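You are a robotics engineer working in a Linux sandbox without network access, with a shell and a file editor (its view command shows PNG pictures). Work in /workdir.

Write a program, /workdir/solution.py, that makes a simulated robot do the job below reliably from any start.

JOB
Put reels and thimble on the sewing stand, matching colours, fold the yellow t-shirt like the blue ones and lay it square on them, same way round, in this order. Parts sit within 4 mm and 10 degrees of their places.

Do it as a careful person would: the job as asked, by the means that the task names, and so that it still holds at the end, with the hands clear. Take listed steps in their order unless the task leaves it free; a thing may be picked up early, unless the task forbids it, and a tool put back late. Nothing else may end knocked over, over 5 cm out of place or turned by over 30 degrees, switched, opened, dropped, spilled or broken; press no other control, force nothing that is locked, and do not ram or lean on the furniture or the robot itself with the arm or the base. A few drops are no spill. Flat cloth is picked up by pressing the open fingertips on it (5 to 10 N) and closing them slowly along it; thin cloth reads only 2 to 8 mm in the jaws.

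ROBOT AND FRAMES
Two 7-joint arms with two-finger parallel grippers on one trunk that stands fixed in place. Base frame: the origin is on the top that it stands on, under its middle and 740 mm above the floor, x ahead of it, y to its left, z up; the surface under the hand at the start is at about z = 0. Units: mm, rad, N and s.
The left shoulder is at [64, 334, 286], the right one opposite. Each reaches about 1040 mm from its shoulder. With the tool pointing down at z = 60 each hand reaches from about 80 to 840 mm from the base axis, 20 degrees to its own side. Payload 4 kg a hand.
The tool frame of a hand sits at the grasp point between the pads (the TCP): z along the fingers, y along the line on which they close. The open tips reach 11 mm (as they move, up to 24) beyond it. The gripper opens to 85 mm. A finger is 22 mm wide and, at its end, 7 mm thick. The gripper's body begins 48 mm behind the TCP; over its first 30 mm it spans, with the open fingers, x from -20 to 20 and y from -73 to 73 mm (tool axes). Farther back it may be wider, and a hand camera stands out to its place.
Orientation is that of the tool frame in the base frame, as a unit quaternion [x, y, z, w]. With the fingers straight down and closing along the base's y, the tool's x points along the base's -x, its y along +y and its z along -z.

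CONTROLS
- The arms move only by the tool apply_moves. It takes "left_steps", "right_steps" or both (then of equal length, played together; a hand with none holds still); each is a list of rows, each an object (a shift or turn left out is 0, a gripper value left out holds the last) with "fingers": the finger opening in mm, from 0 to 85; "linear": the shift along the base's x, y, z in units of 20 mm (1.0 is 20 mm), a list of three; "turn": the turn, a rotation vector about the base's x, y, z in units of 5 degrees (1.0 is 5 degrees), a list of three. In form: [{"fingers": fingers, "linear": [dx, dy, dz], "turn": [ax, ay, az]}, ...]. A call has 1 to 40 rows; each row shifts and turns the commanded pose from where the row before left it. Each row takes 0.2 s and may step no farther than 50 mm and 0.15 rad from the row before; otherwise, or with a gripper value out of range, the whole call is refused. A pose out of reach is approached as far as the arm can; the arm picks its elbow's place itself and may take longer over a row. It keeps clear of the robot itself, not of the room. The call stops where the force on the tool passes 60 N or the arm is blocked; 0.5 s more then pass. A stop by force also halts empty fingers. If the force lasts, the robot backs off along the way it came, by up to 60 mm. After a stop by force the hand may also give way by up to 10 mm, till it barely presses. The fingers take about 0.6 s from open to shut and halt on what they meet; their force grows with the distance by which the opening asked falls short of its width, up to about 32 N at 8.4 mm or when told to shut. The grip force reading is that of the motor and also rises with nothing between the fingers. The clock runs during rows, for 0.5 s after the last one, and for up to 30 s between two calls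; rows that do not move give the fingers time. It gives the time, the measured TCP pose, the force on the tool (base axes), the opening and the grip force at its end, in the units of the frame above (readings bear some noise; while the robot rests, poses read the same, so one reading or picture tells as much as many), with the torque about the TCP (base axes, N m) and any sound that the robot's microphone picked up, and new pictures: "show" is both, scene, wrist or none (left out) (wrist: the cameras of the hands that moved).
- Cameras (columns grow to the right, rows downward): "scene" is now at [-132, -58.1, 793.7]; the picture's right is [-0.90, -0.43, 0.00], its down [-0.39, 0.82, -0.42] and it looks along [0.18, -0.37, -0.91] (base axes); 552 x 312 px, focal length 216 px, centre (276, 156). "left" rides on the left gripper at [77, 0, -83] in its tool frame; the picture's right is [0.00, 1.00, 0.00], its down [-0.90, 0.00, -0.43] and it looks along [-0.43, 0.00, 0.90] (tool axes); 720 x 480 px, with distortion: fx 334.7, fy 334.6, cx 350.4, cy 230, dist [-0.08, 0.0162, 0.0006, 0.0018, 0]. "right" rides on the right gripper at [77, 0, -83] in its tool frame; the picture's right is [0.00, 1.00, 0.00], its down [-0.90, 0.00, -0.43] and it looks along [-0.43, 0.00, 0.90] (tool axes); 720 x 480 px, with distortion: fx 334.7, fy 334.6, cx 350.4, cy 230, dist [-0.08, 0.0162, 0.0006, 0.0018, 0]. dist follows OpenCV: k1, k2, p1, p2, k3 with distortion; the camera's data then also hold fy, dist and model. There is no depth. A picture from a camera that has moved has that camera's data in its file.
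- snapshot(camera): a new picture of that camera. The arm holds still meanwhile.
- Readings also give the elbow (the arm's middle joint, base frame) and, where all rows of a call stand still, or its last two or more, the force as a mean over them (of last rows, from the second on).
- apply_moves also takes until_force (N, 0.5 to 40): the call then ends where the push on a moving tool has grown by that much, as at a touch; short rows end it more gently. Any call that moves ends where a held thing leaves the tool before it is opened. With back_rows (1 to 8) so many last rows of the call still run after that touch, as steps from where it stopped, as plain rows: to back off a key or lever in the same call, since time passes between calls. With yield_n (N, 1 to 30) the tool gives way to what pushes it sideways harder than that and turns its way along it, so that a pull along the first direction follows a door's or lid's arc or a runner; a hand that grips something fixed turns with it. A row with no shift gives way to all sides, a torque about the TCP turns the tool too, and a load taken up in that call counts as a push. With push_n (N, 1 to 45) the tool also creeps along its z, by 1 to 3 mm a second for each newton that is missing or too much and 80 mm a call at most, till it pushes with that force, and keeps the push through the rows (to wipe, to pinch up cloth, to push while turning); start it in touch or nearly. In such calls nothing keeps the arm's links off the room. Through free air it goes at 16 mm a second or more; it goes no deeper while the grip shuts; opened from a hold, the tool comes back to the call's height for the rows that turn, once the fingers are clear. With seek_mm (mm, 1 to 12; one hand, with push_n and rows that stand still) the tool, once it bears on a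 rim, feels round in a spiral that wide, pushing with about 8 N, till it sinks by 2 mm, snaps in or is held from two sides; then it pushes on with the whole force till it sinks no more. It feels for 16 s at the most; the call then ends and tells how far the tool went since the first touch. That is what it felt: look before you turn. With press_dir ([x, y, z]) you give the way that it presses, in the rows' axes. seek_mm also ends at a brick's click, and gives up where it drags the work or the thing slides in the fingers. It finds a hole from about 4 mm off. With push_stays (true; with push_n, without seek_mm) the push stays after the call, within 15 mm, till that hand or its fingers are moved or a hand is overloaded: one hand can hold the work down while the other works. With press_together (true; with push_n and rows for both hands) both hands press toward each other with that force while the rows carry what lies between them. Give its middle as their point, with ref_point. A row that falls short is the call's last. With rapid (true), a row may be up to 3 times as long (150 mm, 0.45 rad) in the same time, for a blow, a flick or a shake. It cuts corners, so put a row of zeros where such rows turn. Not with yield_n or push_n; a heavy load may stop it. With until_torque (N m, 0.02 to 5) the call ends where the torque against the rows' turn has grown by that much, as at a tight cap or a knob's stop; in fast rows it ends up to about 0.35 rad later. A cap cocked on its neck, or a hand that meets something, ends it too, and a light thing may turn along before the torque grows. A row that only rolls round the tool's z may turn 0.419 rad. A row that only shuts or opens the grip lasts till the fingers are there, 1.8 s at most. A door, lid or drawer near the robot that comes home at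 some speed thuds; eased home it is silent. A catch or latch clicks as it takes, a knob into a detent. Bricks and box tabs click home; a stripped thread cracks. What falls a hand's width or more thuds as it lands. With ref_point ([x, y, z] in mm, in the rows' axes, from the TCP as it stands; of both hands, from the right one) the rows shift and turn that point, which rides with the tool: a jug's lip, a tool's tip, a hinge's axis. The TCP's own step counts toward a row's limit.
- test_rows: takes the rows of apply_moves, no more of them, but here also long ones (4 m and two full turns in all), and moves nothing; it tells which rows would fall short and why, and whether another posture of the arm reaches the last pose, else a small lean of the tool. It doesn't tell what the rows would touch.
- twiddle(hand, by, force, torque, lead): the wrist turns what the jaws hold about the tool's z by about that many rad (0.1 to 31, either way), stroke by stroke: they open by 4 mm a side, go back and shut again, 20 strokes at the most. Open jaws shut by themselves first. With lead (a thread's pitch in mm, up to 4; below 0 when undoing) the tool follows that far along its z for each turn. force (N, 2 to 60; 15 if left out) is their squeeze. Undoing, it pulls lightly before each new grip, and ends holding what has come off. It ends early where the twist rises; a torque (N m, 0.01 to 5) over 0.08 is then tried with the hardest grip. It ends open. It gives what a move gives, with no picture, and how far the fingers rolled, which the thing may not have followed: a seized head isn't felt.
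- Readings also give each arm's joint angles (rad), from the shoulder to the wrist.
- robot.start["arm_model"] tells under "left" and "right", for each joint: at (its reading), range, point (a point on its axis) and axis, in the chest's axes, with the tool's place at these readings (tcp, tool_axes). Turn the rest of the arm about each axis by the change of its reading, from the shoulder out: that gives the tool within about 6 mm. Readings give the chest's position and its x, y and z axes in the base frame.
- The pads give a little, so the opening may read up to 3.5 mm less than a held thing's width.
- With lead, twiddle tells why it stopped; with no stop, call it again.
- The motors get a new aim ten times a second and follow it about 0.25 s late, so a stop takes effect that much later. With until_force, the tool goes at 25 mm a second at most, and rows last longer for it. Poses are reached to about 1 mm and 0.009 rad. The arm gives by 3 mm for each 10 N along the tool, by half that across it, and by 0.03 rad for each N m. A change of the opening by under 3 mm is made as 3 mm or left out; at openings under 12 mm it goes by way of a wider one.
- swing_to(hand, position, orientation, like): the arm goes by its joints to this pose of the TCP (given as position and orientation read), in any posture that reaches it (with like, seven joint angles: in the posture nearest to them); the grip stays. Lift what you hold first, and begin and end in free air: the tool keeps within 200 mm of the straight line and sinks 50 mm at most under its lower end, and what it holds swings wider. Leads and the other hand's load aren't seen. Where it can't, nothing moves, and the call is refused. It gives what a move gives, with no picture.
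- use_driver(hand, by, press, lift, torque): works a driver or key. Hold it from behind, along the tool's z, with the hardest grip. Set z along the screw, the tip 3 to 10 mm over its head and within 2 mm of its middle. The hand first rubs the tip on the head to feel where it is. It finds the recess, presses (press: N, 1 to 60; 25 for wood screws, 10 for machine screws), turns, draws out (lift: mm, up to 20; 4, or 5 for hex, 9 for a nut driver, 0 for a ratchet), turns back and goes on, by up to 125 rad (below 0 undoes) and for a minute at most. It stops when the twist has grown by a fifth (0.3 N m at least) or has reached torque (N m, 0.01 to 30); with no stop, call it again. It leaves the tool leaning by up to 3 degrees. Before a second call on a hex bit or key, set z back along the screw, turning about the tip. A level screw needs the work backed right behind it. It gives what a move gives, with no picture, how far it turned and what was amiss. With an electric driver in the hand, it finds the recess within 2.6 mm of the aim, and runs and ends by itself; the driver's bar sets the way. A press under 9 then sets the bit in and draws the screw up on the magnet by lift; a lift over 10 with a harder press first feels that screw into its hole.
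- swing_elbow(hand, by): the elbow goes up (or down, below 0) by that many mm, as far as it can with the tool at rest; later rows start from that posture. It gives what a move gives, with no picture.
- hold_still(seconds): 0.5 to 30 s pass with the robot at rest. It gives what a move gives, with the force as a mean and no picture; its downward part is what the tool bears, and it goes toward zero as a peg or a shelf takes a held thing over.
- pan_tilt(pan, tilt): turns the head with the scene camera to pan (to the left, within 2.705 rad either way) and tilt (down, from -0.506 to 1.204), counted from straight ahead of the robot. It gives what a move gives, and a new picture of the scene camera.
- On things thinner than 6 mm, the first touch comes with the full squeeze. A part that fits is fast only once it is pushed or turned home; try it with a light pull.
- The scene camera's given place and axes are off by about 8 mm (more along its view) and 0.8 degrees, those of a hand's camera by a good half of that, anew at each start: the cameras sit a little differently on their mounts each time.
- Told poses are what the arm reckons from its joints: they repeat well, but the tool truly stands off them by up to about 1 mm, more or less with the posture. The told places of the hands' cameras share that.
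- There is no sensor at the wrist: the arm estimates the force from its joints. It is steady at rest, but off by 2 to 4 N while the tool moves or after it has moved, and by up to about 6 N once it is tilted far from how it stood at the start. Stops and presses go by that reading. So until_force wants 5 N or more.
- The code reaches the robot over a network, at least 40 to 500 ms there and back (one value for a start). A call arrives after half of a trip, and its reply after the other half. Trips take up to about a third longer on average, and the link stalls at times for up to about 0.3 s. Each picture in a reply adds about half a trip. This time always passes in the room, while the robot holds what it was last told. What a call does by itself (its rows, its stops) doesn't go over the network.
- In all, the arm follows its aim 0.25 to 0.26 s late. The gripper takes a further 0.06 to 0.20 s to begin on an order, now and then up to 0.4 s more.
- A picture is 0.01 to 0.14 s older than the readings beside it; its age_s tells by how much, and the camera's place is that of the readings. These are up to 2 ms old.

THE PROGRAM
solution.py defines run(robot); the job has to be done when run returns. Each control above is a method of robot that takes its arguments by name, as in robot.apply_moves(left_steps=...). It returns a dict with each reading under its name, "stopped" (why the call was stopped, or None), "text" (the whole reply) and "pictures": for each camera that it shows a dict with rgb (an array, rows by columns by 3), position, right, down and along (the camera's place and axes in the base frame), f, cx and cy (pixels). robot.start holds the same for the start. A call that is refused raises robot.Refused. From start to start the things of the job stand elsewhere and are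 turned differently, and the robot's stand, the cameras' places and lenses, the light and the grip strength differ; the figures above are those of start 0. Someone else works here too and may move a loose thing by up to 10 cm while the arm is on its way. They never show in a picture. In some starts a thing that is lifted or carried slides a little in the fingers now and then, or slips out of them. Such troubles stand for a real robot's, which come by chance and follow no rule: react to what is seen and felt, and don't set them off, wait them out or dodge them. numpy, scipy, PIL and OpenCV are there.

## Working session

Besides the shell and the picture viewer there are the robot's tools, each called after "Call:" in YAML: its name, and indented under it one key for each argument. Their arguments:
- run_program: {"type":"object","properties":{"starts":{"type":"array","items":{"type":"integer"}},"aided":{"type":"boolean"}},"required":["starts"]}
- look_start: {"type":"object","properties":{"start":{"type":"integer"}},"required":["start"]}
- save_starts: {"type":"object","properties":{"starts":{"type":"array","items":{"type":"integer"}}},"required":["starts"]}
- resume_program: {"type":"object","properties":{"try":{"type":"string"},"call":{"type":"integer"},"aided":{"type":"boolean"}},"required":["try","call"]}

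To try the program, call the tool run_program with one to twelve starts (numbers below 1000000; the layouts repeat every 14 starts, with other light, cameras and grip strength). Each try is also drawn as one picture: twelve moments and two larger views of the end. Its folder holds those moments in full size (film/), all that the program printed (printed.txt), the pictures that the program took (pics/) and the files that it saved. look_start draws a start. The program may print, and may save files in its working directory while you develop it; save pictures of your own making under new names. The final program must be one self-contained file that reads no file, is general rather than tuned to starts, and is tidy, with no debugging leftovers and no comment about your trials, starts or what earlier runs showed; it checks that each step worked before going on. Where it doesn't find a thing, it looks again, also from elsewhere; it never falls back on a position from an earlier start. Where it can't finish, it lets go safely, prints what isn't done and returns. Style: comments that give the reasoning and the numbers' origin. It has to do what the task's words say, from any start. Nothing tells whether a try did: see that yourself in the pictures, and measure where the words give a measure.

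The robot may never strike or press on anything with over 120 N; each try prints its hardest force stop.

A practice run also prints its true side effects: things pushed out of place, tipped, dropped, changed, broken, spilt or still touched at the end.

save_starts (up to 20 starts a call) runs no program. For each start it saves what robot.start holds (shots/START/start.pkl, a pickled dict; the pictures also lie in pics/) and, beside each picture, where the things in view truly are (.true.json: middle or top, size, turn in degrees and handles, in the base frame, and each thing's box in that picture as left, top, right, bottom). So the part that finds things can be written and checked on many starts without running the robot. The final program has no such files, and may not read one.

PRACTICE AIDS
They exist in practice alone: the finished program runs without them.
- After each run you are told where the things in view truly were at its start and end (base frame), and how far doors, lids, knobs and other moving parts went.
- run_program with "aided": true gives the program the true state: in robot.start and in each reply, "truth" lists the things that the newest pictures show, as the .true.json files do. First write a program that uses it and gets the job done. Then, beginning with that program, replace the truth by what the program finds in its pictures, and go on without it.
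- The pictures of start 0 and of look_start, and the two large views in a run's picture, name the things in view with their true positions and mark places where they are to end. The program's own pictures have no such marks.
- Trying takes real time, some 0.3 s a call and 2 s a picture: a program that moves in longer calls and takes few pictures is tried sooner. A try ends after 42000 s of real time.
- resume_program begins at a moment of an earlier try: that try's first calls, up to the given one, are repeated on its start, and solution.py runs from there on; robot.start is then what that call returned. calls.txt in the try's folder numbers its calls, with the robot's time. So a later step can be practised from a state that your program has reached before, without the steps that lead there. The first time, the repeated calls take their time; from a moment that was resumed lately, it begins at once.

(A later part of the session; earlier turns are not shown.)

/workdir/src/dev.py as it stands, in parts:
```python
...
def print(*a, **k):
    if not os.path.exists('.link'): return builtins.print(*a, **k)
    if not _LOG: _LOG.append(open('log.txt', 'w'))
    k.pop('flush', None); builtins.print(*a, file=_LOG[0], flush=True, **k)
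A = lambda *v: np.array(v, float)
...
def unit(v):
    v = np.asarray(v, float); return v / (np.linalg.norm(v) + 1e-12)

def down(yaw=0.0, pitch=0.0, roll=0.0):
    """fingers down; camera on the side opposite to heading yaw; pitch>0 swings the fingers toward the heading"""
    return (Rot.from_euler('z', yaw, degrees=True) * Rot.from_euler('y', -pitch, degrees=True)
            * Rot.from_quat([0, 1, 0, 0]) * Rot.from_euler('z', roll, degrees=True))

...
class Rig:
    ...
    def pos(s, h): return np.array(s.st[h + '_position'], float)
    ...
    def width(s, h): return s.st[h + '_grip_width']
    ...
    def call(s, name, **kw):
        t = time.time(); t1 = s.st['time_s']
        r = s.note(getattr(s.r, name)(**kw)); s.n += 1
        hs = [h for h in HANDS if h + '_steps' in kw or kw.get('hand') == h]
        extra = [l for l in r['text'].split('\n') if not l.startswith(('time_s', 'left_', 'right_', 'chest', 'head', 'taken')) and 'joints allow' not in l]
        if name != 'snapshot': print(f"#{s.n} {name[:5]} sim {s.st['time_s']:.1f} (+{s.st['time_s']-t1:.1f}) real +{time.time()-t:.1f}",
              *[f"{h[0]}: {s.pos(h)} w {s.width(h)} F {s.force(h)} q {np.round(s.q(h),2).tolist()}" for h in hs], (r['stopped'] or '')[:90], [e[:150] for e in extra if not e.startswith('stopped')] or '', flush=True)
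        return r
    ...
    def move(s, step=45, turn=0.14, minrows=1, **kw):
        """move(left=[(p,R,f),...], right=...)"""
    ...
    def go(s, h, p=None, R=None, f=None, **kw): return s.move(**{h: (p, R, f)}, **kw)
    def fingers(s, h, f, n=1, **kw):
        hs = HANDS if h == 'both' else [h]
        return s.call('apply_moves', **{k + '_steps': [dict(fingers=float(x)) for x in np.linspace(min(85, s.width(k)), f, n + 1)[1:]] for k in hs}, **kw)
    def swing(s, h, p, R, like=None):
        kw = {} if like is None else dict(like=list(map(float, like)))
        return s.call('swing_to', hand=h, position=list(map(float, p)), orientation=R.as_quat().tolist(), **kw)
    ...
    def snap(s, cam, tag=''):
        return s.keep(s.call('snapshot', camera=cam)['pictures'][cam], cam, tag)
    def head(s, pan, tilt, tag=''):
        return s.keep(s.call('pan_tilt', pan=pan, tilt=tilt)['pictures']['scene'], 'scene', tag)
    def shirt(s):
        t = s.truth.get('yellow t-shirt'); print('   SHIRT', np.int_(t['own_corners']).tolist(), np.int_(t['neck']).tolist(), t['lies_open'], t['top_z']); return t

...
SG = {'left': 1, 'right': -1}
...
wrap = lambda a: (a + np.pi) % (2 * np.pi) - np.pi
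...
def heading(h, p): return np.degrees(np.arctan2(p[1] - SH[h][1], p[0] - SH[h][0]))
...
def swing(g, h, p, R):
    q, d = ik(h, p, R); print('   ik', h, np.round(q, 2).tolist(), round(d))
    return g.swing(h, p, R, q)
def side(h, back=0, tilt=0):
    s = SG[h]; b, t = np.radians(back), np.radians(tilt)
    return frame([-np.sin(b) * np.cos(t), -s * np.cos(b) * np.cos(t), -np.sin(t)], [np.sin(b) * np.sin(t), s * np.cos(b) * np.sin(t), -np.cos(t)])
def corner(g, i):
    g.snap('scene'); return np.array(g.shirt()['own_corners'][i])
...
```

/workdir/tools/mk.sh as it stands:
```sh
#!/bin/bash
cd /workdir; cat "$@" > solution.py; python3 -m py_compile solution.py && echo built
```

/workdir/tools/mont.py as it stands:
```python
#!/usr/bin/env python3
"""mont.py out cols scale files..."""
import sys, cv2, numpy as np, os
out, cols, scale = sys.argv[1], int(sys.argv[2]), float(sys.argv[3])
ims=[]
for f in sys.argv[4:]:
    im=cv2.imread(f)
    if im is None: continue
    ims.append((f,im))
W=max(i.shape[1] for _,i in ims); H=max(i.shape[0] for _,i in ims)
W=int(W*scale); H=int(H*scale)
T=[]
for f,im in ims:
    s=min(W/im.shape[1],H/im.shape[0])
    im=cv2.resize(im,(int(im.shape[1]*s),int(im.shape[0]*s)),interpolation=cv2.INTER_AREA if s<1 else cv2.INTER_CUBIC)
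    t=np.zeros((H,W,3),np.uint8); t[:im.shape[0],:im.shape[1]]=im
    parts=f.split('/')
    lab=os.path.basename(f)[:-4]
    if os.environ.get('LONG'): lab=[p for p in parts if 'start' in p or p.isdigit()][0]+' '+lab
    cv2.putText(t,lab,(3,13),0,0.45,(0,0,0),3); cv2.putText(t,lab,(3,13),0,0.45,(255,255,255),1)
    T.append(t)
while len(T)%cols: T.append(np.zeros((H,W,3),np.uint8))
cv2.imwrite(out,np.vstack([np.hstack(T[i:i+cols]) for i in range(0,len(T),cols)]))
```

Call:
run_program:
  starts: [9,6,20,8]
  aided: true

```text
start 9: the program crashed; ended at 7 s after 3 calls; force stops 0; side effects: none; picture: runs/007_start9/film.png
truly, at the start (base frame, mm): sewing stand middle [121.0, -562.0, 31.0], turned 94.0 degrees; green thread reel middle [297.0, -531.0, 19.0], turned 175.0 degrees; blue thread reel middle [355.0, -482.0, 19.0], turned 116.0 degrees; red thread reel middle [406.0, -682.0, 19.0], turned 169.0 degrees; white thread reel middle [397.0, -800.0, 19.0], turned 21.0 degrees; brass thimble middle [485.0, -548.0, 12.0], turned -42.0 degrees; yellow t-shirt middle [354.0, -326.0, 33.0], its own corners (two of the hem, then the upper outer ends) [[364.0, -392.0, 2.0], [376.0, -361.0, 1.0], [321.0, -260.0, 1.0], [397.0, -398.0, 1.0]], the middle of its top edge [329.0, -377.0, 31.0], 21% lying open; leaflet middle [-82.0, -668.0, 133.0], turned 90.0 degrees; folded blue t-shirt middle [330.0, -2.0, 31.0], turned 69.0 degrees; folded blue t-shirt middle [336.0, 1.0, 10.0], turned 66.0 degrees
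truly, at the end (base frame, mm): sewing stand middle [121.0, -562.0, 31.0], turned 94.0 degrees; green thread reel middle [297.0, -531.0, 19.0], turned 175.0 degrees; blue thread reel middle [355.0, -482.0, 19.0], turned 116.0 degrees; red thread reel middle [406.0, -682.0, 19.0], turned 169.0 degrees; brass thimble middle [485.0, -548.0, 12.0], turned -42.0 degrees; yellow t-shirt middle [354.0, -326.0, 33.0], its own corners (two of the hem, then the upper outer ends) [[364.0, -392.0, 2.0], [376.0, -361.0, 1.0], [321.0, -260.0, 1.0], [397.0, -398.0, 1.0]], the middle of its top edge [329.0, -377.0, 31.0], 21% lying open; folded blue t-shirt middle [330.0, -2.0, 31.0], turned 69.0 degrees; folded blue t-shirt middle [336.0, 1.0, 10.0], turned 66.0 degrees
Traceback (most recent call last):
  File "solution.py", line 152, in run
    swing(g, h, [p[0], p[1], 60], down(heading(h, p), 0, 180))
    ~~~~~^^^^^^^^^^^^^^^^^^^^^^^^^^^^^^^^^^^^^^^^^^^^^^^^^^^^^
  File "solution.py", line 136, in swing
    return g.swing(h, p, R, q)
           ~~~~~~~^^^^^^^^^^^^
  File "solution.py", line 95, in swing
    return s.call('swing_to', hand=h, position=list(map(float, p)), orientation=R.as_quat().tolist(), **kw)
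           ~~~~~~^^^^^^^^^^^^^^^^^^^^^^^^^^^^^^^^^^^^^^^^^^^^^^^^^^^^^^^^^^^^^^^^^^^^^^^^^^^^^^^^^^^^^^^^^^
  File "solution.py", line 51, in call
    r = s.note(getattr(s.r, name)(**kw)); s.n += 1
               ~~~~~~~~~~~~~~~~~~^^^^^^
Refused: it found no way there; nothing moved

start 6: the program crashed; ended at 6 s after 3 calls; force stops 0; side effects: none; picture: runs/007_start6/film.png
truly, at the start (base frame, mm): sewing stand middle [286.0, -639.0, 31.0], turned -7.0 degrees; green thread reel middle [304.0, -800.0, 19.0], turned 168.0 degrees; blue thread reel middle [405.0, -803.0, 19.0], turned 98.0 degrees; red thread reel middle [409.0, -597.0, 19.0], turned 83.0 degrees; white thread reel middle [456.0, -529.0, 19.0], turned -166.0 degrees; brass thimble middle [423.0, -656.0, 12.0], turned 15.0 degrees; yellow t-shirt middle [310.0, -330.0, 33.0], its own corners (two of the hem, then the upper outer ends) [[323.0, -395.0, 2.0], [333.0, -363.0, 1.0], [273.0, -265.0, 1.0], [356.0, -399.0, 1.0]], the middle of its top edge [287.0, -381.0, 30.0], 21% lying open; leaflet middle [-24.0, -612.0, 133.0], turned 81.0 degrees; folded blue t-shirt middle [247.0, 104.0, 31.0], turned 57.0 degrees; folded blue t-shirt middle [255.0, 106.0, 10.0], turned 55.0 degrees
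truly, at the end (base frame, mm): sewing stand middle [286.0, -639.0, 31.0], turned -7.0 degrees; red thread reel middle [409.0, -597.0, 19.0], turned 83.0 degrees; white thread reel middle [456.0, -529.0, 19.0], turned -166.0 degrees; yellow t-shirt middle [310.0, -330.0, 33.0], its own corners (two of the hem, then the upper outer ends) [[323.0, -395.0, 2.0], [333.0, -363.0, 1.0], [273.0, -265.0, 1.0], [356.0, -399.0, 1.0]], the middle of its top edge [287.0, -381.0, 30.0], 21% lying open; folded blue t-shirt middle [247.0, 104.0, 31.0], turned 57.0 degrees; folded blue t-shirt middle [255.0, 106.0, 10.0], turned 55.0 degrees
Traceback (most recent call last):
  File "solution.py", line 152, in run
    swing(g, h, [p[0], p[1], 60], down(heading(h, p), 0, 180))
    ~~~~~^^^^^^^^^^^^^^^^^^^^^^^^^^^^^^^^^^^^^^^^^^^^^^^^^^^^^
  File "solution.py", line 136, in swing
    return g.swing(h, p, R, q)
           ~~~~~~~^^^^^^^^^^^^
  File "solution.py", line 95, in swing
    return s.call('swing_to', hand=h, position=list(map(float, p)), orientation=R.as_quat().tolist(), **kw)
           ~~~~~~^^^^^^^^^^^^^^^^^^^^^^^^^^^^^^^^^^^^^^^^^^^^^^^^^^^^^^^^^^^^^^^^^^^^^^^^^^^^^^^^^^^^^^^^^^
  File "solution.py", line 51, in call
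    r = s.note(getattr(s.r, name)(**kw)); s.n += 1
               ~~~~~~~~~~~~~~~~~~^^^^^^
Refused: it found no way there; nothing moved

start 20: the program crashed; ended at 6 s after 3 calls; force stops 0; side effects: none; picture: runs/007_start20/film.png
truly, at the start (base frame, mm): sewing stand middle [286.0, -639.0, 31.0], turned -7.0 degrees; green thread reel middle [304.0, -800.0, 19.0], turned 168.0 degrees; blue thread reel middle [405.0, -803.0, 19.0], turned 98.0 degrees; red thread reel middle [409.0, -597.0, 19.0], turned 83.0 degrees; white thread reel middle [456.0, -529.0, 19.0], turned -166.0 degrees; brass thimble middle [423.0, -656.0, 12.0], turned 15.0 degrees; yellow t-shirt middle [310.0, -330.0, 33.0], its own corners (two of the hem, then the upper outer ends) [[323.0, -395.0, 2.0], [333.0, -363.0, 1.0], [273.0, -265.0, 1.0], [356.0, -399.0, 1.0]], the middle of its top edge [287.0, -381.0, 30.0], 21% lying open; leaflet middle [-24.0, -612.0, 133.0], turned 81.0 degrees; folded blue t-shirt middle [247.0, 104.0, 31.0], turned 57.0 degrees; folded blue t-shirt middle [255.0, 106.0, 10.0], turned 55.0 degrees
truly, at the end (base frame, mm): sewing stand middle [286.0, -639.0, 31.0], turned -7.0 degrees; red thread reel middle [409.0, -597.0, 19.0], turned 83.0 degrees; white thread reel middle [456.0, -529.0, 19.0], turned -166.0 degrees; yellow t-shirt middle [310.0, -330.0, 33.0], its own corners (two of the hem, then the upper outer ends) [[323.0, -395.0, 2.0], [333.0, -363.0, 1.0], [273.0, -265.0, 1.0], [356.0, -399.0, 1.0]], the middle of its top edge [287.0, -381.0, 30.0], 21% lying open; folded blue t-shirt middle [247.0, 104.0, 31.0], turned 57.0 degrees; folded blue t-shirt middle [255.0, 106.0, 10.0], turned 55.0 degrees
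Traceback (most recent call last):
  File "solution.py", line 152, in run
    swing(g, h, [p[0], p[1], 60], down(heading(h, p), 0, 180))
    ~~~~~^^^^^^^^^^^^^^^^^^^^^^^^^^^^^^^^^^^^^^^^^^^^^^^^^^^^^
  File "solution.py", line 136, in swing
    return g.swing(h, p, R, q)
           ~~~~~~~^^^^^^^^^^^^
  File "solution.py", line 95, in swing
    return s.call('swing_to', hand=h, position=list(map(float, p)), orientation=R.as_quat().tolist(), **kw)
           ~~~~~~^^^^^^^^^^^^^^^^^^^^^^^^^^^^^^^^^^^^^^^^^^^^^^^^^^^^^^^^^^^^^^^^^^^^^^^^^^^^^^^^^^^^^^^^^^
  File "solution.py", line 51, in call
    r = s.note(getattr(s.r, name)(**kw)); s.n += 1
               ~~~~~~~~~~~~~~~~~~^^^^^^
Refused: it found no way there; nothing moved

start 8: the program ran to its end; ended at 53 s after 28 calls; force stops 0; side effects: none; picture: runs/007_start8/film.png
truly, at the start (base frame, mm): sewing stand middle [43.0, -689.0, 31.0], turned 105.0 degrees; green thread reel middle [279.0, -743.0, 19.0], turned -140.0 degrees; blue thread reel middle [247.0, -568.0, 19.0], turned 169.0 degrees; red thread reel middle [344.0, -604.0, 19.0], turned 172.0 degrees; white thread reel middle [298.0, -667.0, 19.0], turned -40.0 degrees; brass thimble middle [391.0, -542.0, 12.0], turned -123.0 degrees; yellow t-shirt middle [231.0, -303.0, 33.0], its own corners (two of the hem, then the upper outer ends) [[247.0, -367.0, 2.0], [256.0, -335.0, 1.0], [191.0, -240.0, 1.0], [280.0, -370.0, 1.0]], the middle of its top edge [211.0, -356.0, 30.0], 21% lying open; folded blue t-shirt middle [221.0, 66.0, 31.0], turned 76.0 degrees; folded blue t-shirt middle [225.0, 75.0, 10.0], turned 73.0 degrees
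truly, at the end (base frame, mm): sewing stand middle [43.0, -689.0, 31.0], turned 105.0 degrees; green thread reel middle [279.0, -743.0, 19.0], turned -140.0 degrees; blue thread reel middle [247.0, -568.0, 19.0], turned 169.0 degrees; red thread reel middle [344.0, -604.0, 19.0], turned 172.0 degrees; white thread reel middle [298.0, -667.0, 19.0], turned -40.0 degrees; brass thimble middle [391.0, -542.0, 12.0], turned -123.0 degrees; yellow t-shirt middle [331.0, -238.0, -2.0], its own corners (two of the hem, then the upper outer ends) [[457.0, -446.0, -17.0], [159.0, -422.0, 12.0], [200.0, -230.0, 23.0], [472.0, -147.0, -128.0]], the middle of its top edge [399.0, -186.0, 6.0], 64% lying open; folded blue t-shirt middle [221.0, 66.0, 31.0], turned 76.0 degrees; folded blue t-shirt middle [225.0, 75.0, 10.0], turned 73.0 degrees
```

```bash
cd /workdir/runs; cut -c1-260 007_start8/log.txt; ../tools/mont.py /workdir/pics/m.png 3 0.8 007_start8/v00[4-9]*.png 007_start8/v01*.png
```

```text
   SHIRT [[247, -367, 2], [256, -335, 1], [191, -240, 1], [280, -370, 1]] [211, -356, 30] 0.21 107.0
#1 pan_t sim 1.4 (+1.4) real +1.2  
   ik right [-0.6, 0.49, 0.0, 2.06, -0.89, 1.58, -0.48] 391
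#2 swing sim 5.9 (+4.5) real +2.7 r: [ 369.6 -249.8  289.6] w 85.1 F [-0.6 -1.   0. ] q [-0.61, 0.49, -0.01, 2.06, -0.89, 1.58, -0.48]  
   ik left [1.27, 0.82, 0.0, 1.46, -0.0, 0.87, -0.0] 553
#3 swing sim 13.7 (+7.8) real +4.8 l: [ 222.5 -191.7   59.5] w 85.1 F [ 1.9 -0.7 -0.6] q [1.27, 0.82, 0.0, 1.45, -0.01, 0.87, 0.01]  
#4 apply sim 15.0 (+1.3) real +5.2 l: [ 222.6 -191.9   35.1] w 45.2 F [ 1.2 -0.1 -0.8] q [1.27, 0.86, 0.0, 1.47, -0.0, 0.81, 0.01]  
#5 apply sim 16.6 (+1.6) real +9.2 l: [ 222.6 -192.6   24.5] w 45.5 F [1.2 0.9 2.1] q [1.27, 0.88, 0.0, 1.47, -0.0, 0.79, 0.01] stopped in row 5 (left hand): the force on the tool changed by as much as was asked; the c 
#6 apply sim 17.8 (+1.2) real +11.8 l: [ 221.9 -193.1   26.7] w 4.9 F [-1.9 -1.   3.9] q [1.26, 0.87, -0.0, 1.48, -0.0, 0.79, 0.01]  
#7 apply sim 21.0 (+3.2) real +29.4 l: [370.8   1.9 487.5] w 4.3 F [ 0.9  1.1 -2.1] q [0.89, 0.4, 0.17, 0.76, -0.07, 1.99, 0.05]  
   SHIRT [[425, -50, 91], [357, 32, 251], [374, 15, 426], [373, -66, 77]] [375, 2, 260] 0.11 478.0
turn 157.89055165624833
#10 apply sim 24.6 (+3.6) real +30.4 l: [370.8   0.8 487.8] w 3.6 F [ 0.6  2.5 -1.7] q [1.16, 0.43, 0.75, 0.8, -0.32, 2.0, -2.54]  
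#11 hold_ sim 25.7 (+1.1) real +9.4  
   SHIRT [[356, 60, 80], [343, -37, 242], [352, -12, 420], [414, 50, 70]] [361, -6, 253] 0.11 476.0
#14 apply sim 28.6 (+2.9) real +24.0 r: [343.7 -31.8 240.7] w 59.9 F [ 0.2 -1.7 -0.9] q [-0.16, 0.53, -0.24, 2.38, -1.5, 1.1, -0.26]  
#16 apply sim 34.4 (+5.8) real +53.6 r: [343.6 -32.2 240.6] w 2.9 F [ 0.3 -1.9 -1. ] q [-0.16, 0.53, -0.24, 2.38, -1.5, 1.1, -0.26]  
d 250.58711060228137
#18 apply sim 37.5 (+3.1) real +28.7 l: [ 349.6 -175.5  420. ] w 3.6 F [ 0.8 -1.9 -1. ] q [1.24, 0.28, 0.59, 1.45, -0.78, 1.08, -2.4] r: [ 349.6 -424.8  419.6] w 2.9 F [-1.8 -0.3 -0.8] q [-0.46, 0.09, 0.17, 1.46, -0.3, 1.79, -0.98]  
#19 hold_ sim 38.5 (+1.0) real +10.8  
   SHIRT [[357, -448, 114], [350, -427, 428], [369, -213, 369], [316, -173, 1]] [354, -207, 176] 0.11 431.0
#21 apply sim 41.1 (+2.6) real +24.2 l: [ 528.6 -175.5  370.6] w 3.6 F [ 1.  -1.5  0. ] q [0.84, 0.65, 0.56, 1.03, -1.0, 1.31, -2.21] r: [ 528.9 -426.3  370.1] w 2.9 F [-0.2  1.5  0.2] q [-0.34, 0.48, 0.13, 1.08, -0.37, 1.74, -1.14]  
#22 apply sim 45.9 (+4.8) real +46.7 l: [ 201.2 -174.6   60.5] w 3.6 F [ 0.9 -3.2  0.3] q [1.4, 0.73, 0.36, 2.25, -2.35, 0.69, -0.85] r: [ 200.8 -425.2   60.1] w 2.9 F [-0.4  1.  -0.9] q [-0.55, 0.59, 0.2, 2.3, -0.21, 0.77, -0.69]  
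   SHIRT [[458, -445, -16], [204, -426, 68], [212, -215, 44], [473, -148, -127]] [398, -186, 6] 0.59 71.0
#24 apply sim 48.2 (+2.3) real +13.1 l: [ 201.  -174.3   60.2] w 50.4 F [ 2.6 -2.7  1.7] q [1.39, 0.73, 0.36, 2.25, -2.34, 0.69, -0.85] r: [ 200.1 -424.5   60.1] w 50.4 F [0.1 0.  0. ] q [-0.55, 0.59, 0.21, 2.3, -0.21, 0.77, -0.7]  
#25 apply sim 50.0 (+1.8) real +4.5 l: [ 200.8 -124.   210.2] w 50.4 F [ 0.3 -2.2 -0.9] q [1.2, 0.24, 0.17, 2.26, -1.53, 0.37, -1.58] r: [ 199.7 -474.5  210. ] w 50.4 F [-1.   0.5  0.4] q [-0.56, 0.27, 0.31, 2.03, -0.05, 1.34, -0.73]  
#26 apply sim 52.2 (+2.2) real +1.1 r: [ 331.  -349.4  330.4] w 50.4 F [-1.6 -1.3 -0.5] q [0.09, -0.01, -0.29, 1.89, 0.4, 1.44, -2.04]  
   SHIRT [[457, -446, -17], [159, -422, 12], [200, -230, 23], [472, -147, -128]] [399, -186, 6] 0.64 47.0
```

View /workdir/pics/m.png

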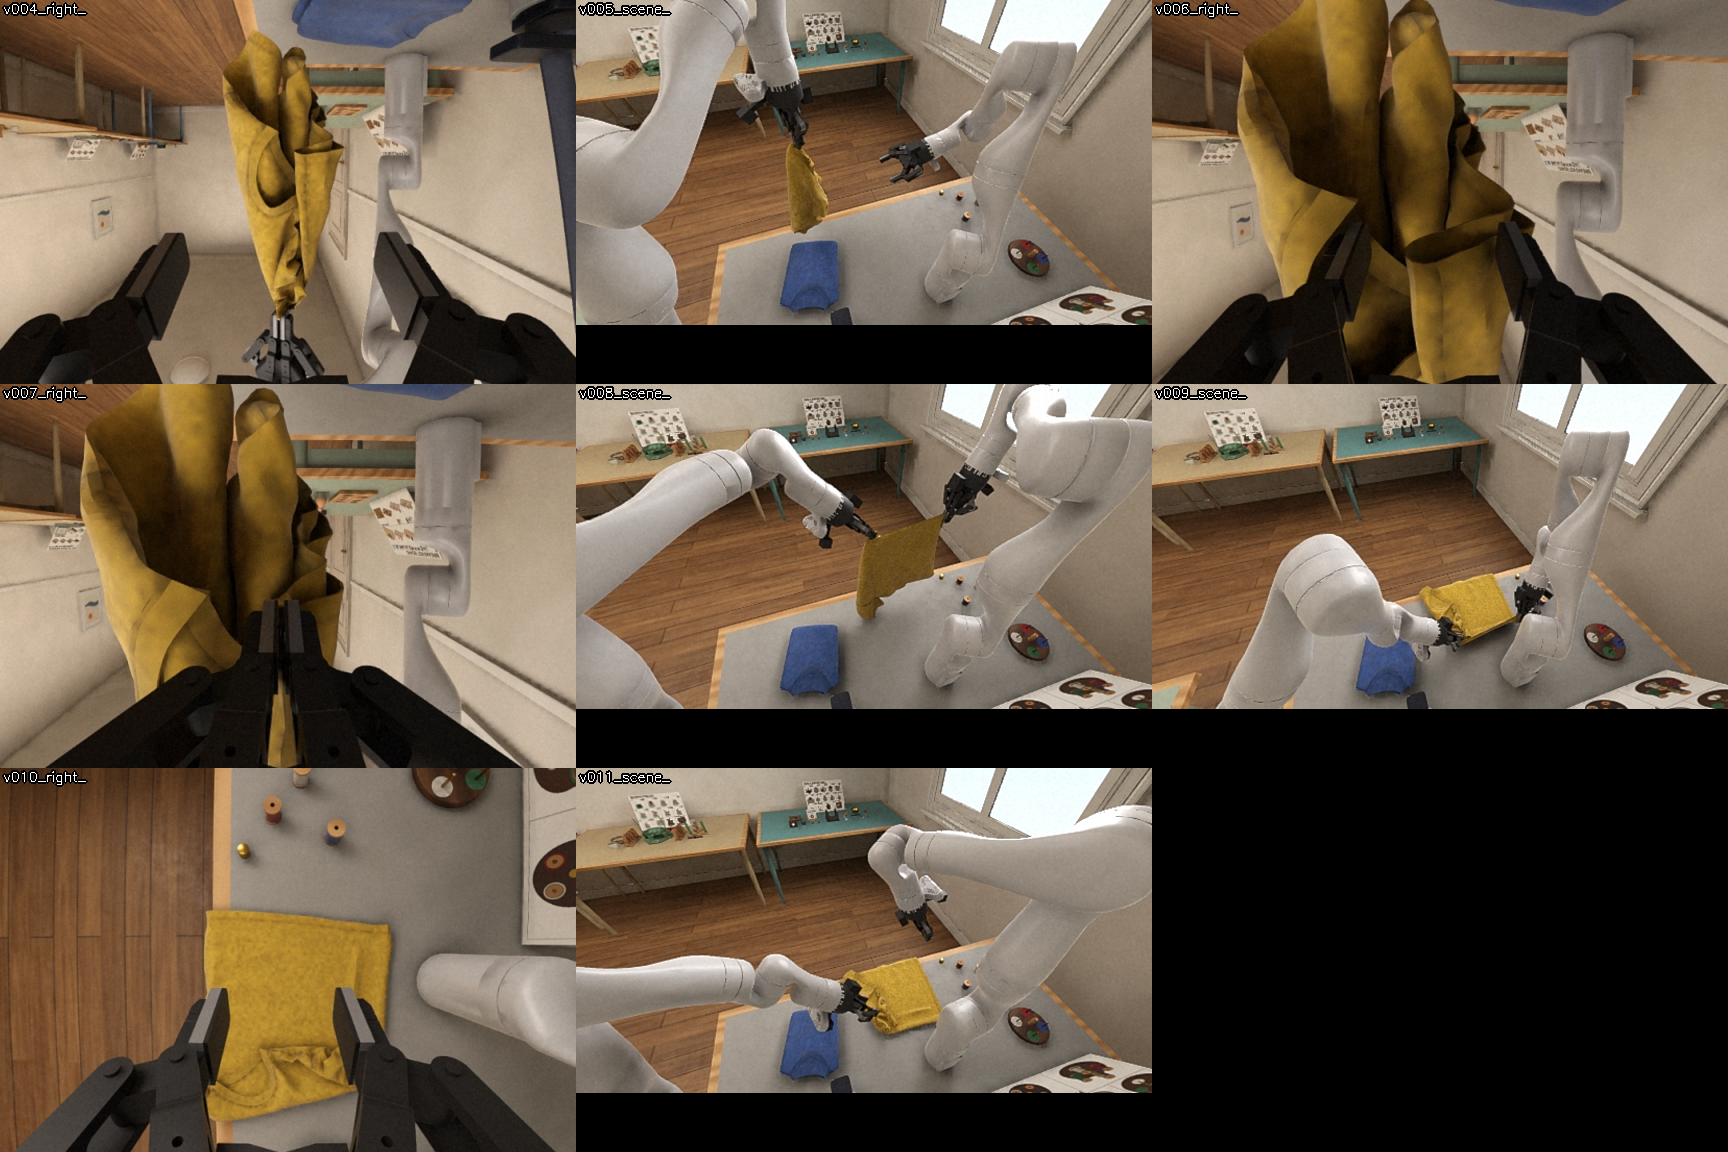

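```bash
cd /workdir && cat > exp/e5.py <<'EOF'

def hold_pose(h, H, roll=180): return down(heading(h, H), 22, roll)
def air_grab(g, h, o, idx, H):
    """h holds at H (roll 180), o takes corner idx"""
    a = corner(g, idx); d = a - H
    turn = np.degrees(wrap(SG[o] * np.pi / 2 - np.arctan2(d[1], d[0]))); print('turn', turn)
    turn = np.clip(turn, -168, 168)
    for k in (1, 2):
        g.snap(o)
        g.go(h, H, hold_pose(h, H, 180 - turn * k / 2), turn=0.14)
    g.snap(o)
    a = corner(g, idx)
    R = side(o, 0, 20); z = R.apply([0, 0, 1])
    g.move(**{o: [(a - 70 * z, R, 50), (a + 3 * z,)]}); g.snap(o)
    g.fingers(o, 0)
    return g.width(o) > 1
def run(robot):
    g = Rig(robot)
    t = g.shirt(); c = np.array(t['centre']); tip = np.array(t['corners'][3]); u = unit((tip - c) * A(1, 1, 0))
    g.head(-0.3, 0.8)
    h, o = 'left', 'right'
    p = tip - 15 * u
    H = A(390, -60, 570)
    swing(g, h, [p[0], p[1], 130], down(heading(h, p), 0, 180))
    swing(g, o, H + A(0, -380, -230), side(o, 0, 20))
    g.go(h, [p[0], p[1], 35], f=45)
    g.go(h, [p[0], p[1], 10], step=5, until_force=6)
    g.fingers(h, 0, 1)
    if g.width(h) < 1: return
    g.move(**{h: [([p[0], p[1], 250],), (H, hold_pose(h, H))]})
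    if not air_grab(g, h, o, 1, H): return
    g.move(left=(H + A(0, 170, -120), side(h, 0, 50)), right=(H + A(0, -40, -40), hold_pose(o, H, 180)))
    g.fingers(h, 60)
    g.move(left=(H + A(0, 330, -260), side(h, 0, 20)), right=(H,))
    h, o = o, h
    if not air_grab(g, h, o, 0, H): return
    d = 290
    M = A(0, -300, 480)
    def both(x, z, tilt=60, lean=0): return dict(left=(M + A(x, d / 2, z), Rot.from_euler('y', lean, degrees=True) * side('left', 0, tilt)), right=(M + A(x, -d / 2, z), Rot.from_euler('y', lean, degrees=True) * side('right', 0, tilt + 15)))
    g.move(**both(400, 0, 45))
    g.call('hold_still', seconds=0.5)
    corner(g, 0)
    g.move(**both(580, -30, 45))
    g.move(**both(580, -150, 55))
    g.move(**both(160, -440, 72, 22), step=30)
    corner(g, 0)
    g.fingers('both', 40)
    g.move(left=(g.pos('left') + A(0, 40, 100),), right=(g.pos('right') + A(0, -40, 100),))
    g.move(left=([300, 100, 300],), right=([350, -280, 400], side('right', 0, 115), 85)); g.snap('right', 'flat'); corner(g, 0)
    g.go('right', [350, -180, 400]); g.snap('right', 'flat')
EOF
tools/mk.sh src/dev.py exp/e5.py
```

```text
built
```

Call:
run_program:
  starts: [6,20,34,12,26,9]
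  aided: true

```text
start 6: the program ran to its end; ended at 76 s after 44 calls; force stops 0; side effects: none; picture: runs/008_start6/film.png
truly, at the start (base frame, mm): sewing stand middle [286.0, -639.0, 31.0], turned -7.0 degrees; green thread reel middle [304.0, -800.0, 19.0], turned 168.0 degrees; blue thread reel middle [405.0, -803.0, 19.0], turned 98.0 degrees; red thread reel middle [409.0, -597.0, 19.0], turned 83.0 degrees; white thread reel middle [456.0, -529.0, 19.0], turned -166.0 degrees; brass thimble middle [423.0, -656.0, 12.0], turned 15.0 degrees; yellow t-shirt middle [310.0, -330.0, 33.0], its own corners (two of the hem, then the upper outer ends) [[323.0, -395.0, 2.0], [333.0, -363.0, 1.0], [273.0, -265.0, 1.0], [356.0, -399.0, 1.0]], the middle of its top edge [287.0, -381.0, 30.0], 21% lying open; leaflet middle [-24.0, -612.0, 133.0], turned 81.0 degrees; folded blue t-shirt middle [247.0, 104.0, 31.0], turned 57.0 degrees; folded blue t-shirt middle [255.0, 106.0, 10.0], turned 55.0 degrees
truly, at the end (base frame, mm): sewing stand middle [286.0, -639.0, 31.0], turned -7.0 degrees; red thread reel middle [409.0, -597.0, 19.0], turned 83.0 degrees; white thread reel middle [456.0, -529.0, 19.0], turned -166.0 degrees; yellow t-shirt middle [219.0, -227.0, 16.0], its own corners (two of the hem, then the upper outer ends) [[369.0, -335.0, 2.0], [141.0, -441.0, 12.0], [202.0, -139.0, 21.0], [303.0, -180.0, 1.0]], the middle of its top edge [261.0, -86.0, 2.0], 47% lying open; folded blue t-shirt middle [247.0, 104.0, 31.0], turned 57.0 degrees; folded blue t-shirt middle [255.0, 106.0, 10.0], turned 55.0 degrees

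start 20: the program ran to its end; ended at 65 s after 44 calls; force stops 0; side effects: none; picture: runs/008_start20/film.png
truly, at the start (base frame, mm): sewing stand middle [286.0, -639.0, 31.0], turned -7.0 degrees; green thread reel middle [304.0, -800.0, 19.0], turned 168.0 degrees; blue thread reel middle [405.0, -803.0, 19.0], turned 98.0 degrees; red thread reel middle [409.0, -597.0, 19.0], turned 83.0 degrees; white thread reel middle [456.0, -529.0, 19.0], turned -166.0 degrees; brass thimble middle [423.0, -656.0, 12.0], turned 15.0 degrees; yellow t-shirt middle [310.0, -330.0, 33.0], its own corners (two of the hem, then the upper outer ends) [[323.0, -395.0, 2.0], [333.0, -363.0, 1.0], [273.0, -265.0, 1.0], [356.0, -399.0, 1.0]], the middle of its top edge [287.0, -381.0, 30.0], 21% lying open; leaflet middle [-24.0, -612.0, 133.0], turned 81.0 degrees; folded blue t-shirt middle [247.0, 104.0, 31.0], turned 57.0 degrees; folded blue t-shirt middle [255.0, 106.0, 10.0], turned 55.0 degrees
truly, at the end (base frame, mm): sewing stand middle [286.0, -639.0, 31.0], turned -7.0 degrees; red thread reel middle [409.0, -597.0, 19.0], turned 83.0 degrees; white thread reel middle [456.0, -529.0, 19.0], turned -166.0 degrees; yellow t-shirt middle [325.0, -269.0, 20.0], its own corners (two of the hem, then the upper outer ends) [[374.0, -456.0, 31.0], [348.0, -441.0, 32.0], [361.0, -158.0, 17.0], [378.0, -266.0, 1.0]], the middle of its top edge [246.0, -122.0, 4.0], 30% lying open; folded blue t-shirt middle [247.0, 104.0, 31.0], turned 57.0 degrees; folded blue t-shirt middle [255.0, 106.0, 10.0], turned 55.0 degrees

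start 34: the program ran to its end; ended at 68 s after 44 calls; force stops 0; side effects: none; picture: runs/008_start34/film.png
truly, at the start (base frame, mm): sewing stand middle [286.0, -639.0, 31.0], turned -7.0 degrees; green thread reel middle [304.0, -800.0, 19.0], turned 168.0 degrees; blue thread reel middle [405.0, -803.0, 19.0], turned 98.0 degrees; red thread reel middle [408.0, -597.0, 19.0], turned 83.0 degrees; white thread reel middle [456.0, -529.0, 19.0], turned -166.0 degrees; brass thimble middle [423.0, -656.0, 12.0], turned 15.0 degrees; yellow t-shirt middle [310.0, -330.0, 33.0], its own corners (two of the hem, then the upper outer ends) [[323.0, -395.0, 2.0], [333.0, -363.0, 1.0], [273.0, -265.0, 1.0], [356.0, -399.0, 1.0]], the middle of its top edge [287.0, -382.0, 30.0], 21% lying open; leaflet middle [-24.0, -612.0, 133.0], turned 81.0 degrees; folded blue t-shirt middle [247.0, 104.0, 31.0], turned 57.0 degrees
truly, at the end (base frame, mm): sewing stand middle [286.0, -639.0, 31.0], turned -7.0 degrees; red thread reel middle [408.0, -597.0, 19.0], turned 83.0 degrees; white thread reel middle [456.0, -529.0, 19.0], turned -166.0 degrees; yellow t-shirt middle [248.0, -245.0, 15.0], its own corners (two of the hem, then the upper outer ends) [[248.0, -393.0, 1.0], [147.0, -442.0, 10.0], [264.0, -136.0, 45.0], [333.0, -244.0, 1.0]], the middle of its top edge [300.0, -124.0, 18.0], 50% lying open; folded blue t-shirt middle [247.0, 104.0, 31.0], turned 57.0 degrees; folded blue t-shirt middle [255.0, 106.0, 10.0], turned 55.0 degrees

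start 12: the program ran to its end; ended at 59 s after 30 calls; force stops 0; side effects: mended tee is still touched; picture: runs/008_start12/film.png
truly, at the start (base frame, mm): sewing stand middle [170.0, -626.0, 31.0], turned 168.0 degrees; green thread reel middle [381.0, -561.0, 19.0], turned 84.0 degrees; blue thread reel middle [402.0, -806.0, 19.0], turned 110.0 degrees; red thread reel middle [430.0, -678.0, 19.0], turned 91.0 degrees; white thread reel middle [322.0, -534.0, 19.0], turned -66.0 degrees; brass thimble middle [426.0, -447.0, 12.0], turned -107.0 degrees; yellow t-shirt middle [256.0, -331.0, 33.0], its own corners (two of the hem, then the upper outer ends) [[281.0, -392.0, 2.0], [285.0, -359.0, 1.0], [208.0, -274.0, 1.0], [314.0, -390.0, 1.0]], the middle of its top edge [244.0, -386.0, 31.0], 21% lying open; leaflet middle [-32.0, -609.0, 133.0], turned 87.0 degrees; folded blue t-shirt middle [222.0, 43.0, 31.0], turned 123.0 degrees; folded blue t-shirt middle [219.0, 54.0, 10.0], turned 121.0 degrees
truly, at the end (base frame, mm): sewing stand middle [170.0, -626.0, 31.0], turned 168.0 degrees; green thread reel middle [381.0, -561.0, 19.0], turned 84.0 degrees; blue thread reel middle [402.0, -806.0, 19.0], turned 110.0 degrees; red thread reel middle [430.0, -678.0, 19.0], turned 91.0 degrees; white thread reel middle [322.0, -534.0, 19.0], turned -66.0 degrees; brass thimble middle [426.0, -447.0, 12.0], turned -107.0 degrees; yellow t-shirt middle [392.0, -72.0, 263.0], its own corners (two of the hem, then the upper outer ends) [[323.0, -79.0, 253.0], [389.0, -66.0, 566.0], [320.0, -91.0, 205.0], [447.0, -49.0, 39.0]], the middle of its top edge [384.0, -49.0, 106.0], 12% lying open; folded blue t-shirt middle [222.0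, 43.0, 31.0], turned 123.0 degrees; folded blue t-shirt middle [219.0, 54.0, 10.0], turned 121.0 degrees

start 26: the program ran to its end; ended at 71 s after 44 calls; force stops 0; side effects: none; picture: runs/008_start26/film.png
truly, at the start (base frame, mm): sewing stand middle [170.0, -626.0, 31.0], turned 168.0 degrees; green thread reel middle [382.0, -561.0, 19.0], turned 84.0 degrees; blue thread reel middle [403.0, -806.0, 19.0], turned 110.0 degrees; red thread reel middle [430.0, -678.0, 19.0], turned 91.0 degrees; white thread reel middle [322.0, -534.0, 19.0], turned -66.0 degrees; brass thimble middle [426.0, -447.0, 12.0], turned -107.0 degrees; yellow t-shirt middle [256.0, -331.0, 33.0], its own corners (two of the hem, then the upper outer ends) [[281.0, -392.0, 2.0], [286.0, -359.0, 1.0], [208.0, -274.0, 1.0], [314.0, -390.0, 1.0]], the middle of its top edge [244.0, -386.0, 31.0], 21% lying open; leaflet middle [-32.0, -609.0, 133.0], turned 87.0 degrees; folded blue t-shirt middle [222.0, 43.0, 31.0], turned 123.0 degrees; folded blue t-shirt middle [219.0, 54.0, 10.0], turned 121.0 degrees
truly, at the end (base frame, mm): sewing stand middle [170.0, -626.0, 31.0], turned 168.0 degrees; green thread reel middle [382.0, -561.0, 19.0], turned 84.0 degrees; blue thread reel middle [403.0, -806.0, 19.0], turned 110.0 degrees; red thread reel middle [430.0, -678.0, 19.0], turned 91.0 degrees; white thread reel middle [322.0, -534.0, 19.0], turned -66.0 degrees; brass thimble middle [426.0, -447.0, 12.0], turned -107.0 degrees; yellow t-shirt middle [312.0, -348.0, 21.0], its own corners (two of the hem, then the upper outer ends) [[276.0, -140.0, 2.0], [383.0, -281.0, 4.0], [345.0, -483.0, 29.0], [262.0, -409.0, 3.0]], the middle of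 its top edge [308.0, -347.0, 70.0], 28% lying open; folded blue t-shirt middle [222.0, 43.0, 31.0], turned 123.0 degrees; folded blue t-shirt middle [219.0, 54.0, 10.0], turned 121.0 degrees

start 9: the program ran to its end; ended at 78 s after 44 calls; force stops 0; side effects: none; picture: runs/008_start9/film.png
truly, at the start (base frame, mm): sewing stand middle [121.0, -562.0, 31.0], turned 94.0 degrees; green thread reel middle [297.0, -531.0, 19.0], turned 175.0 degrees; blue thread reel middle [355.0, -482.0, 19.0], turned 116.0 degrees; red thread reel middle [406.0, -682.0, 19.0], turned 169.0 degrees; white thread reel middle [397.0, -800.0, 19.0], turned 21.0 degrees; brass thimble middle [485.0, -548.0, 12.0], turned -42.0 degrees; yellow t-shirt middle [354.0, -326.0, 33.0], its own corners (two of the hem, then the upper outer ends) [[364.0, -392.0, 2.0], [376.0, -361.0, 1.0], [321.0, -260.0, 1.0], [397.0, -398.0, 1.0]], the middle of its top edge [329.0, -377.0, 31.0], 21% lying open; leaflet middle [-82.0, -668.0, 133.0], turned 90.0 degrees; folded blue t-shirt middle [330.0, -2.0, 31.0], turned 69.0 degrees; folded blue t-shirt middle [336.0, 1.0, 10.0], turned 66.0 degrees
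truly, at the end (base frame, mm): sewing stand middle [121.0, -562.0, 31.0], turned 94.0 degrees; green thread reel middle [297.0, -531.0, 19.0], turned 175.0 degrees; blue thread reel middle [355.0, -482.0, 19.0], turned 116.0 degrees; brass thimble middle [485.0, -548.0, 12.0], turned -42.0 degrees; yellow t-shirt middle [214.0, -216.0, 17.0], its own corners (two of the hem, then the upper outer ends) [[142.0, -157.0, 37.0], [154.0, -453.0, 20.0], [270.0, -194.0, 17.0], [383.0, -167.0, 1.0]], the middle of its top edge [203.0, -103.0, 1.0], 30% lying open; folded blue t-shirt middle [330.0, -2.0, 31.0], turned 69.0 degrees; folded blue t-shirt middle [336.0, 1.0, 10.0], turned 66.0 degrees
```

```bash
cd /workdir/runs; grep -A30 "^#18" 008_start9/log.txt | sed 's/ F \[[^]]*\] q \[[^]]*\]//g' | cut -c1-200;  LONG=1 ../tools/mont.py /workdir/pics/m.png 4 0.62 008_start9/v009*.png 008_start9/v01[013467]*.png 008_start6/v01[1346]*png  008_start20/v01[134]*png 008_start34/v01[34]*png
```

```text
#18 apply sim 43.6 (+6.9) real +63.9 l: [390. 110. 450.] w 3.2 r: [390.3 -99.7 529.5] w 2.4  
#19 apply sim 45.2 (+1.6) real +11.7 l: [389.8 109.9 450. ] w 59.6  
#20 apply sim 46.8 (+1.6) real +8.6 l: [389.  226.6 347. ] w 59.6 r: [389.7 -67.3 561.8] w 2.4  ['left hand out of reach, approached as far as the arm can: row 4 (row 4: joint 3, 7 at its end (1 is at
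   SHIRT [[371, 6, 255], [387, -70, 568], [359, -92, 217], [418, -105, 36]] [309, 34, 132] 0.13 568.0
turn -16.05998730716066
#23 apply sim 49.0 (+2.2) real +7.1 r: [390.2 -60.9 570. ] w 2.4  
#25 apply sim 50.8 (+1.8) real +6.4 r: [390.5 -60.1 570. ] w 2.4  
   SHIRT [[337, 3, 267], [388, -62, 576], [361, -91, 225], [420, -119, 46]] [296, 1, 131] 0.13 576.0
#28 apply sim 53.6 (+2.8) real +9.2 l: [336.3   0.2 266.6] w 49.6  
#30 apply sim 55.3 (+1.7) real +7.4 l: [336.6   0.5 266.7] w 4.0  
#31 apply sim 59.8 (+4.5) real +30.6 l: [ 399.3 -155.7  479.5] w 4.0 r: [ 399.3 -444.5  480.2] w 2.4  
#32 hold_ sim 61.1 (+1.3) real +7.8  
   SHIRT [[399, -157, 477], [400, -447, 487], [405, -198, 337], [449, -173, 165]] [377, -117, 342] 0.17 496.0
#34 apply sim 63.7 (+2.6) real +14.5 l: [ 417.9 -155.7  475.8] w 4.0 r: [ 435.3 -446.1  474.8] w 2.4  ['left hand out of reach, approached as far as the arm can: row 1 (row 1: joint 7 at its end (1 is
#35 apply sim 64.8 (+1.1) real +6.8 l: [ 420.8 -155.6  473.1] w 4.0 r: [ 464.1 -446.4  445. ] w 2.4  ['left hand out of reach, approached as far as the arm can: row 1 (row 1: joint 7 at its end (1 is 
#36 apply sim 69.0 (+4.2) real +26.2 l: [ 159.7 -155.5   39.6] w 3.6 r: [ 159.1 -443.4   41.3] w 2.4  
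   SHIRT [[158, -156, 38], [163, -443, 47], [264, -191, 20], [382, -167, 1]] [195, -106, 1] 0.29 59.0
#38 apply sim 70.8 (+1.8) real +9.8 l: [ 159.8 -155.2   40.2] w 39.6 r: [ 159.9 -443.7   40.9] w 40.4  
#39 apply sim 72.2 (+1.4) real +7.7 l: [ 160.8 -114.8  140.3] w 39.6 r: [ 159.4 -484.   141.2] w 40.4  
#40 apply sim 75.5 (+3.3) real +2.4 l: [300.3  98.6 298.9] w 39.6 r: [ 351.1 -280.1  399.4] w 85.2  
   SHIRT [[142, -157, 37], [154, -453, 20], [270, -194, 17], [383, -167, 1]] [203, -103, 1] 0.3 60.0
#43 apply sim 77.7 (+2.2) real +0.7 r: [ 349.9 -179.1  399.6] w 85.2  
```

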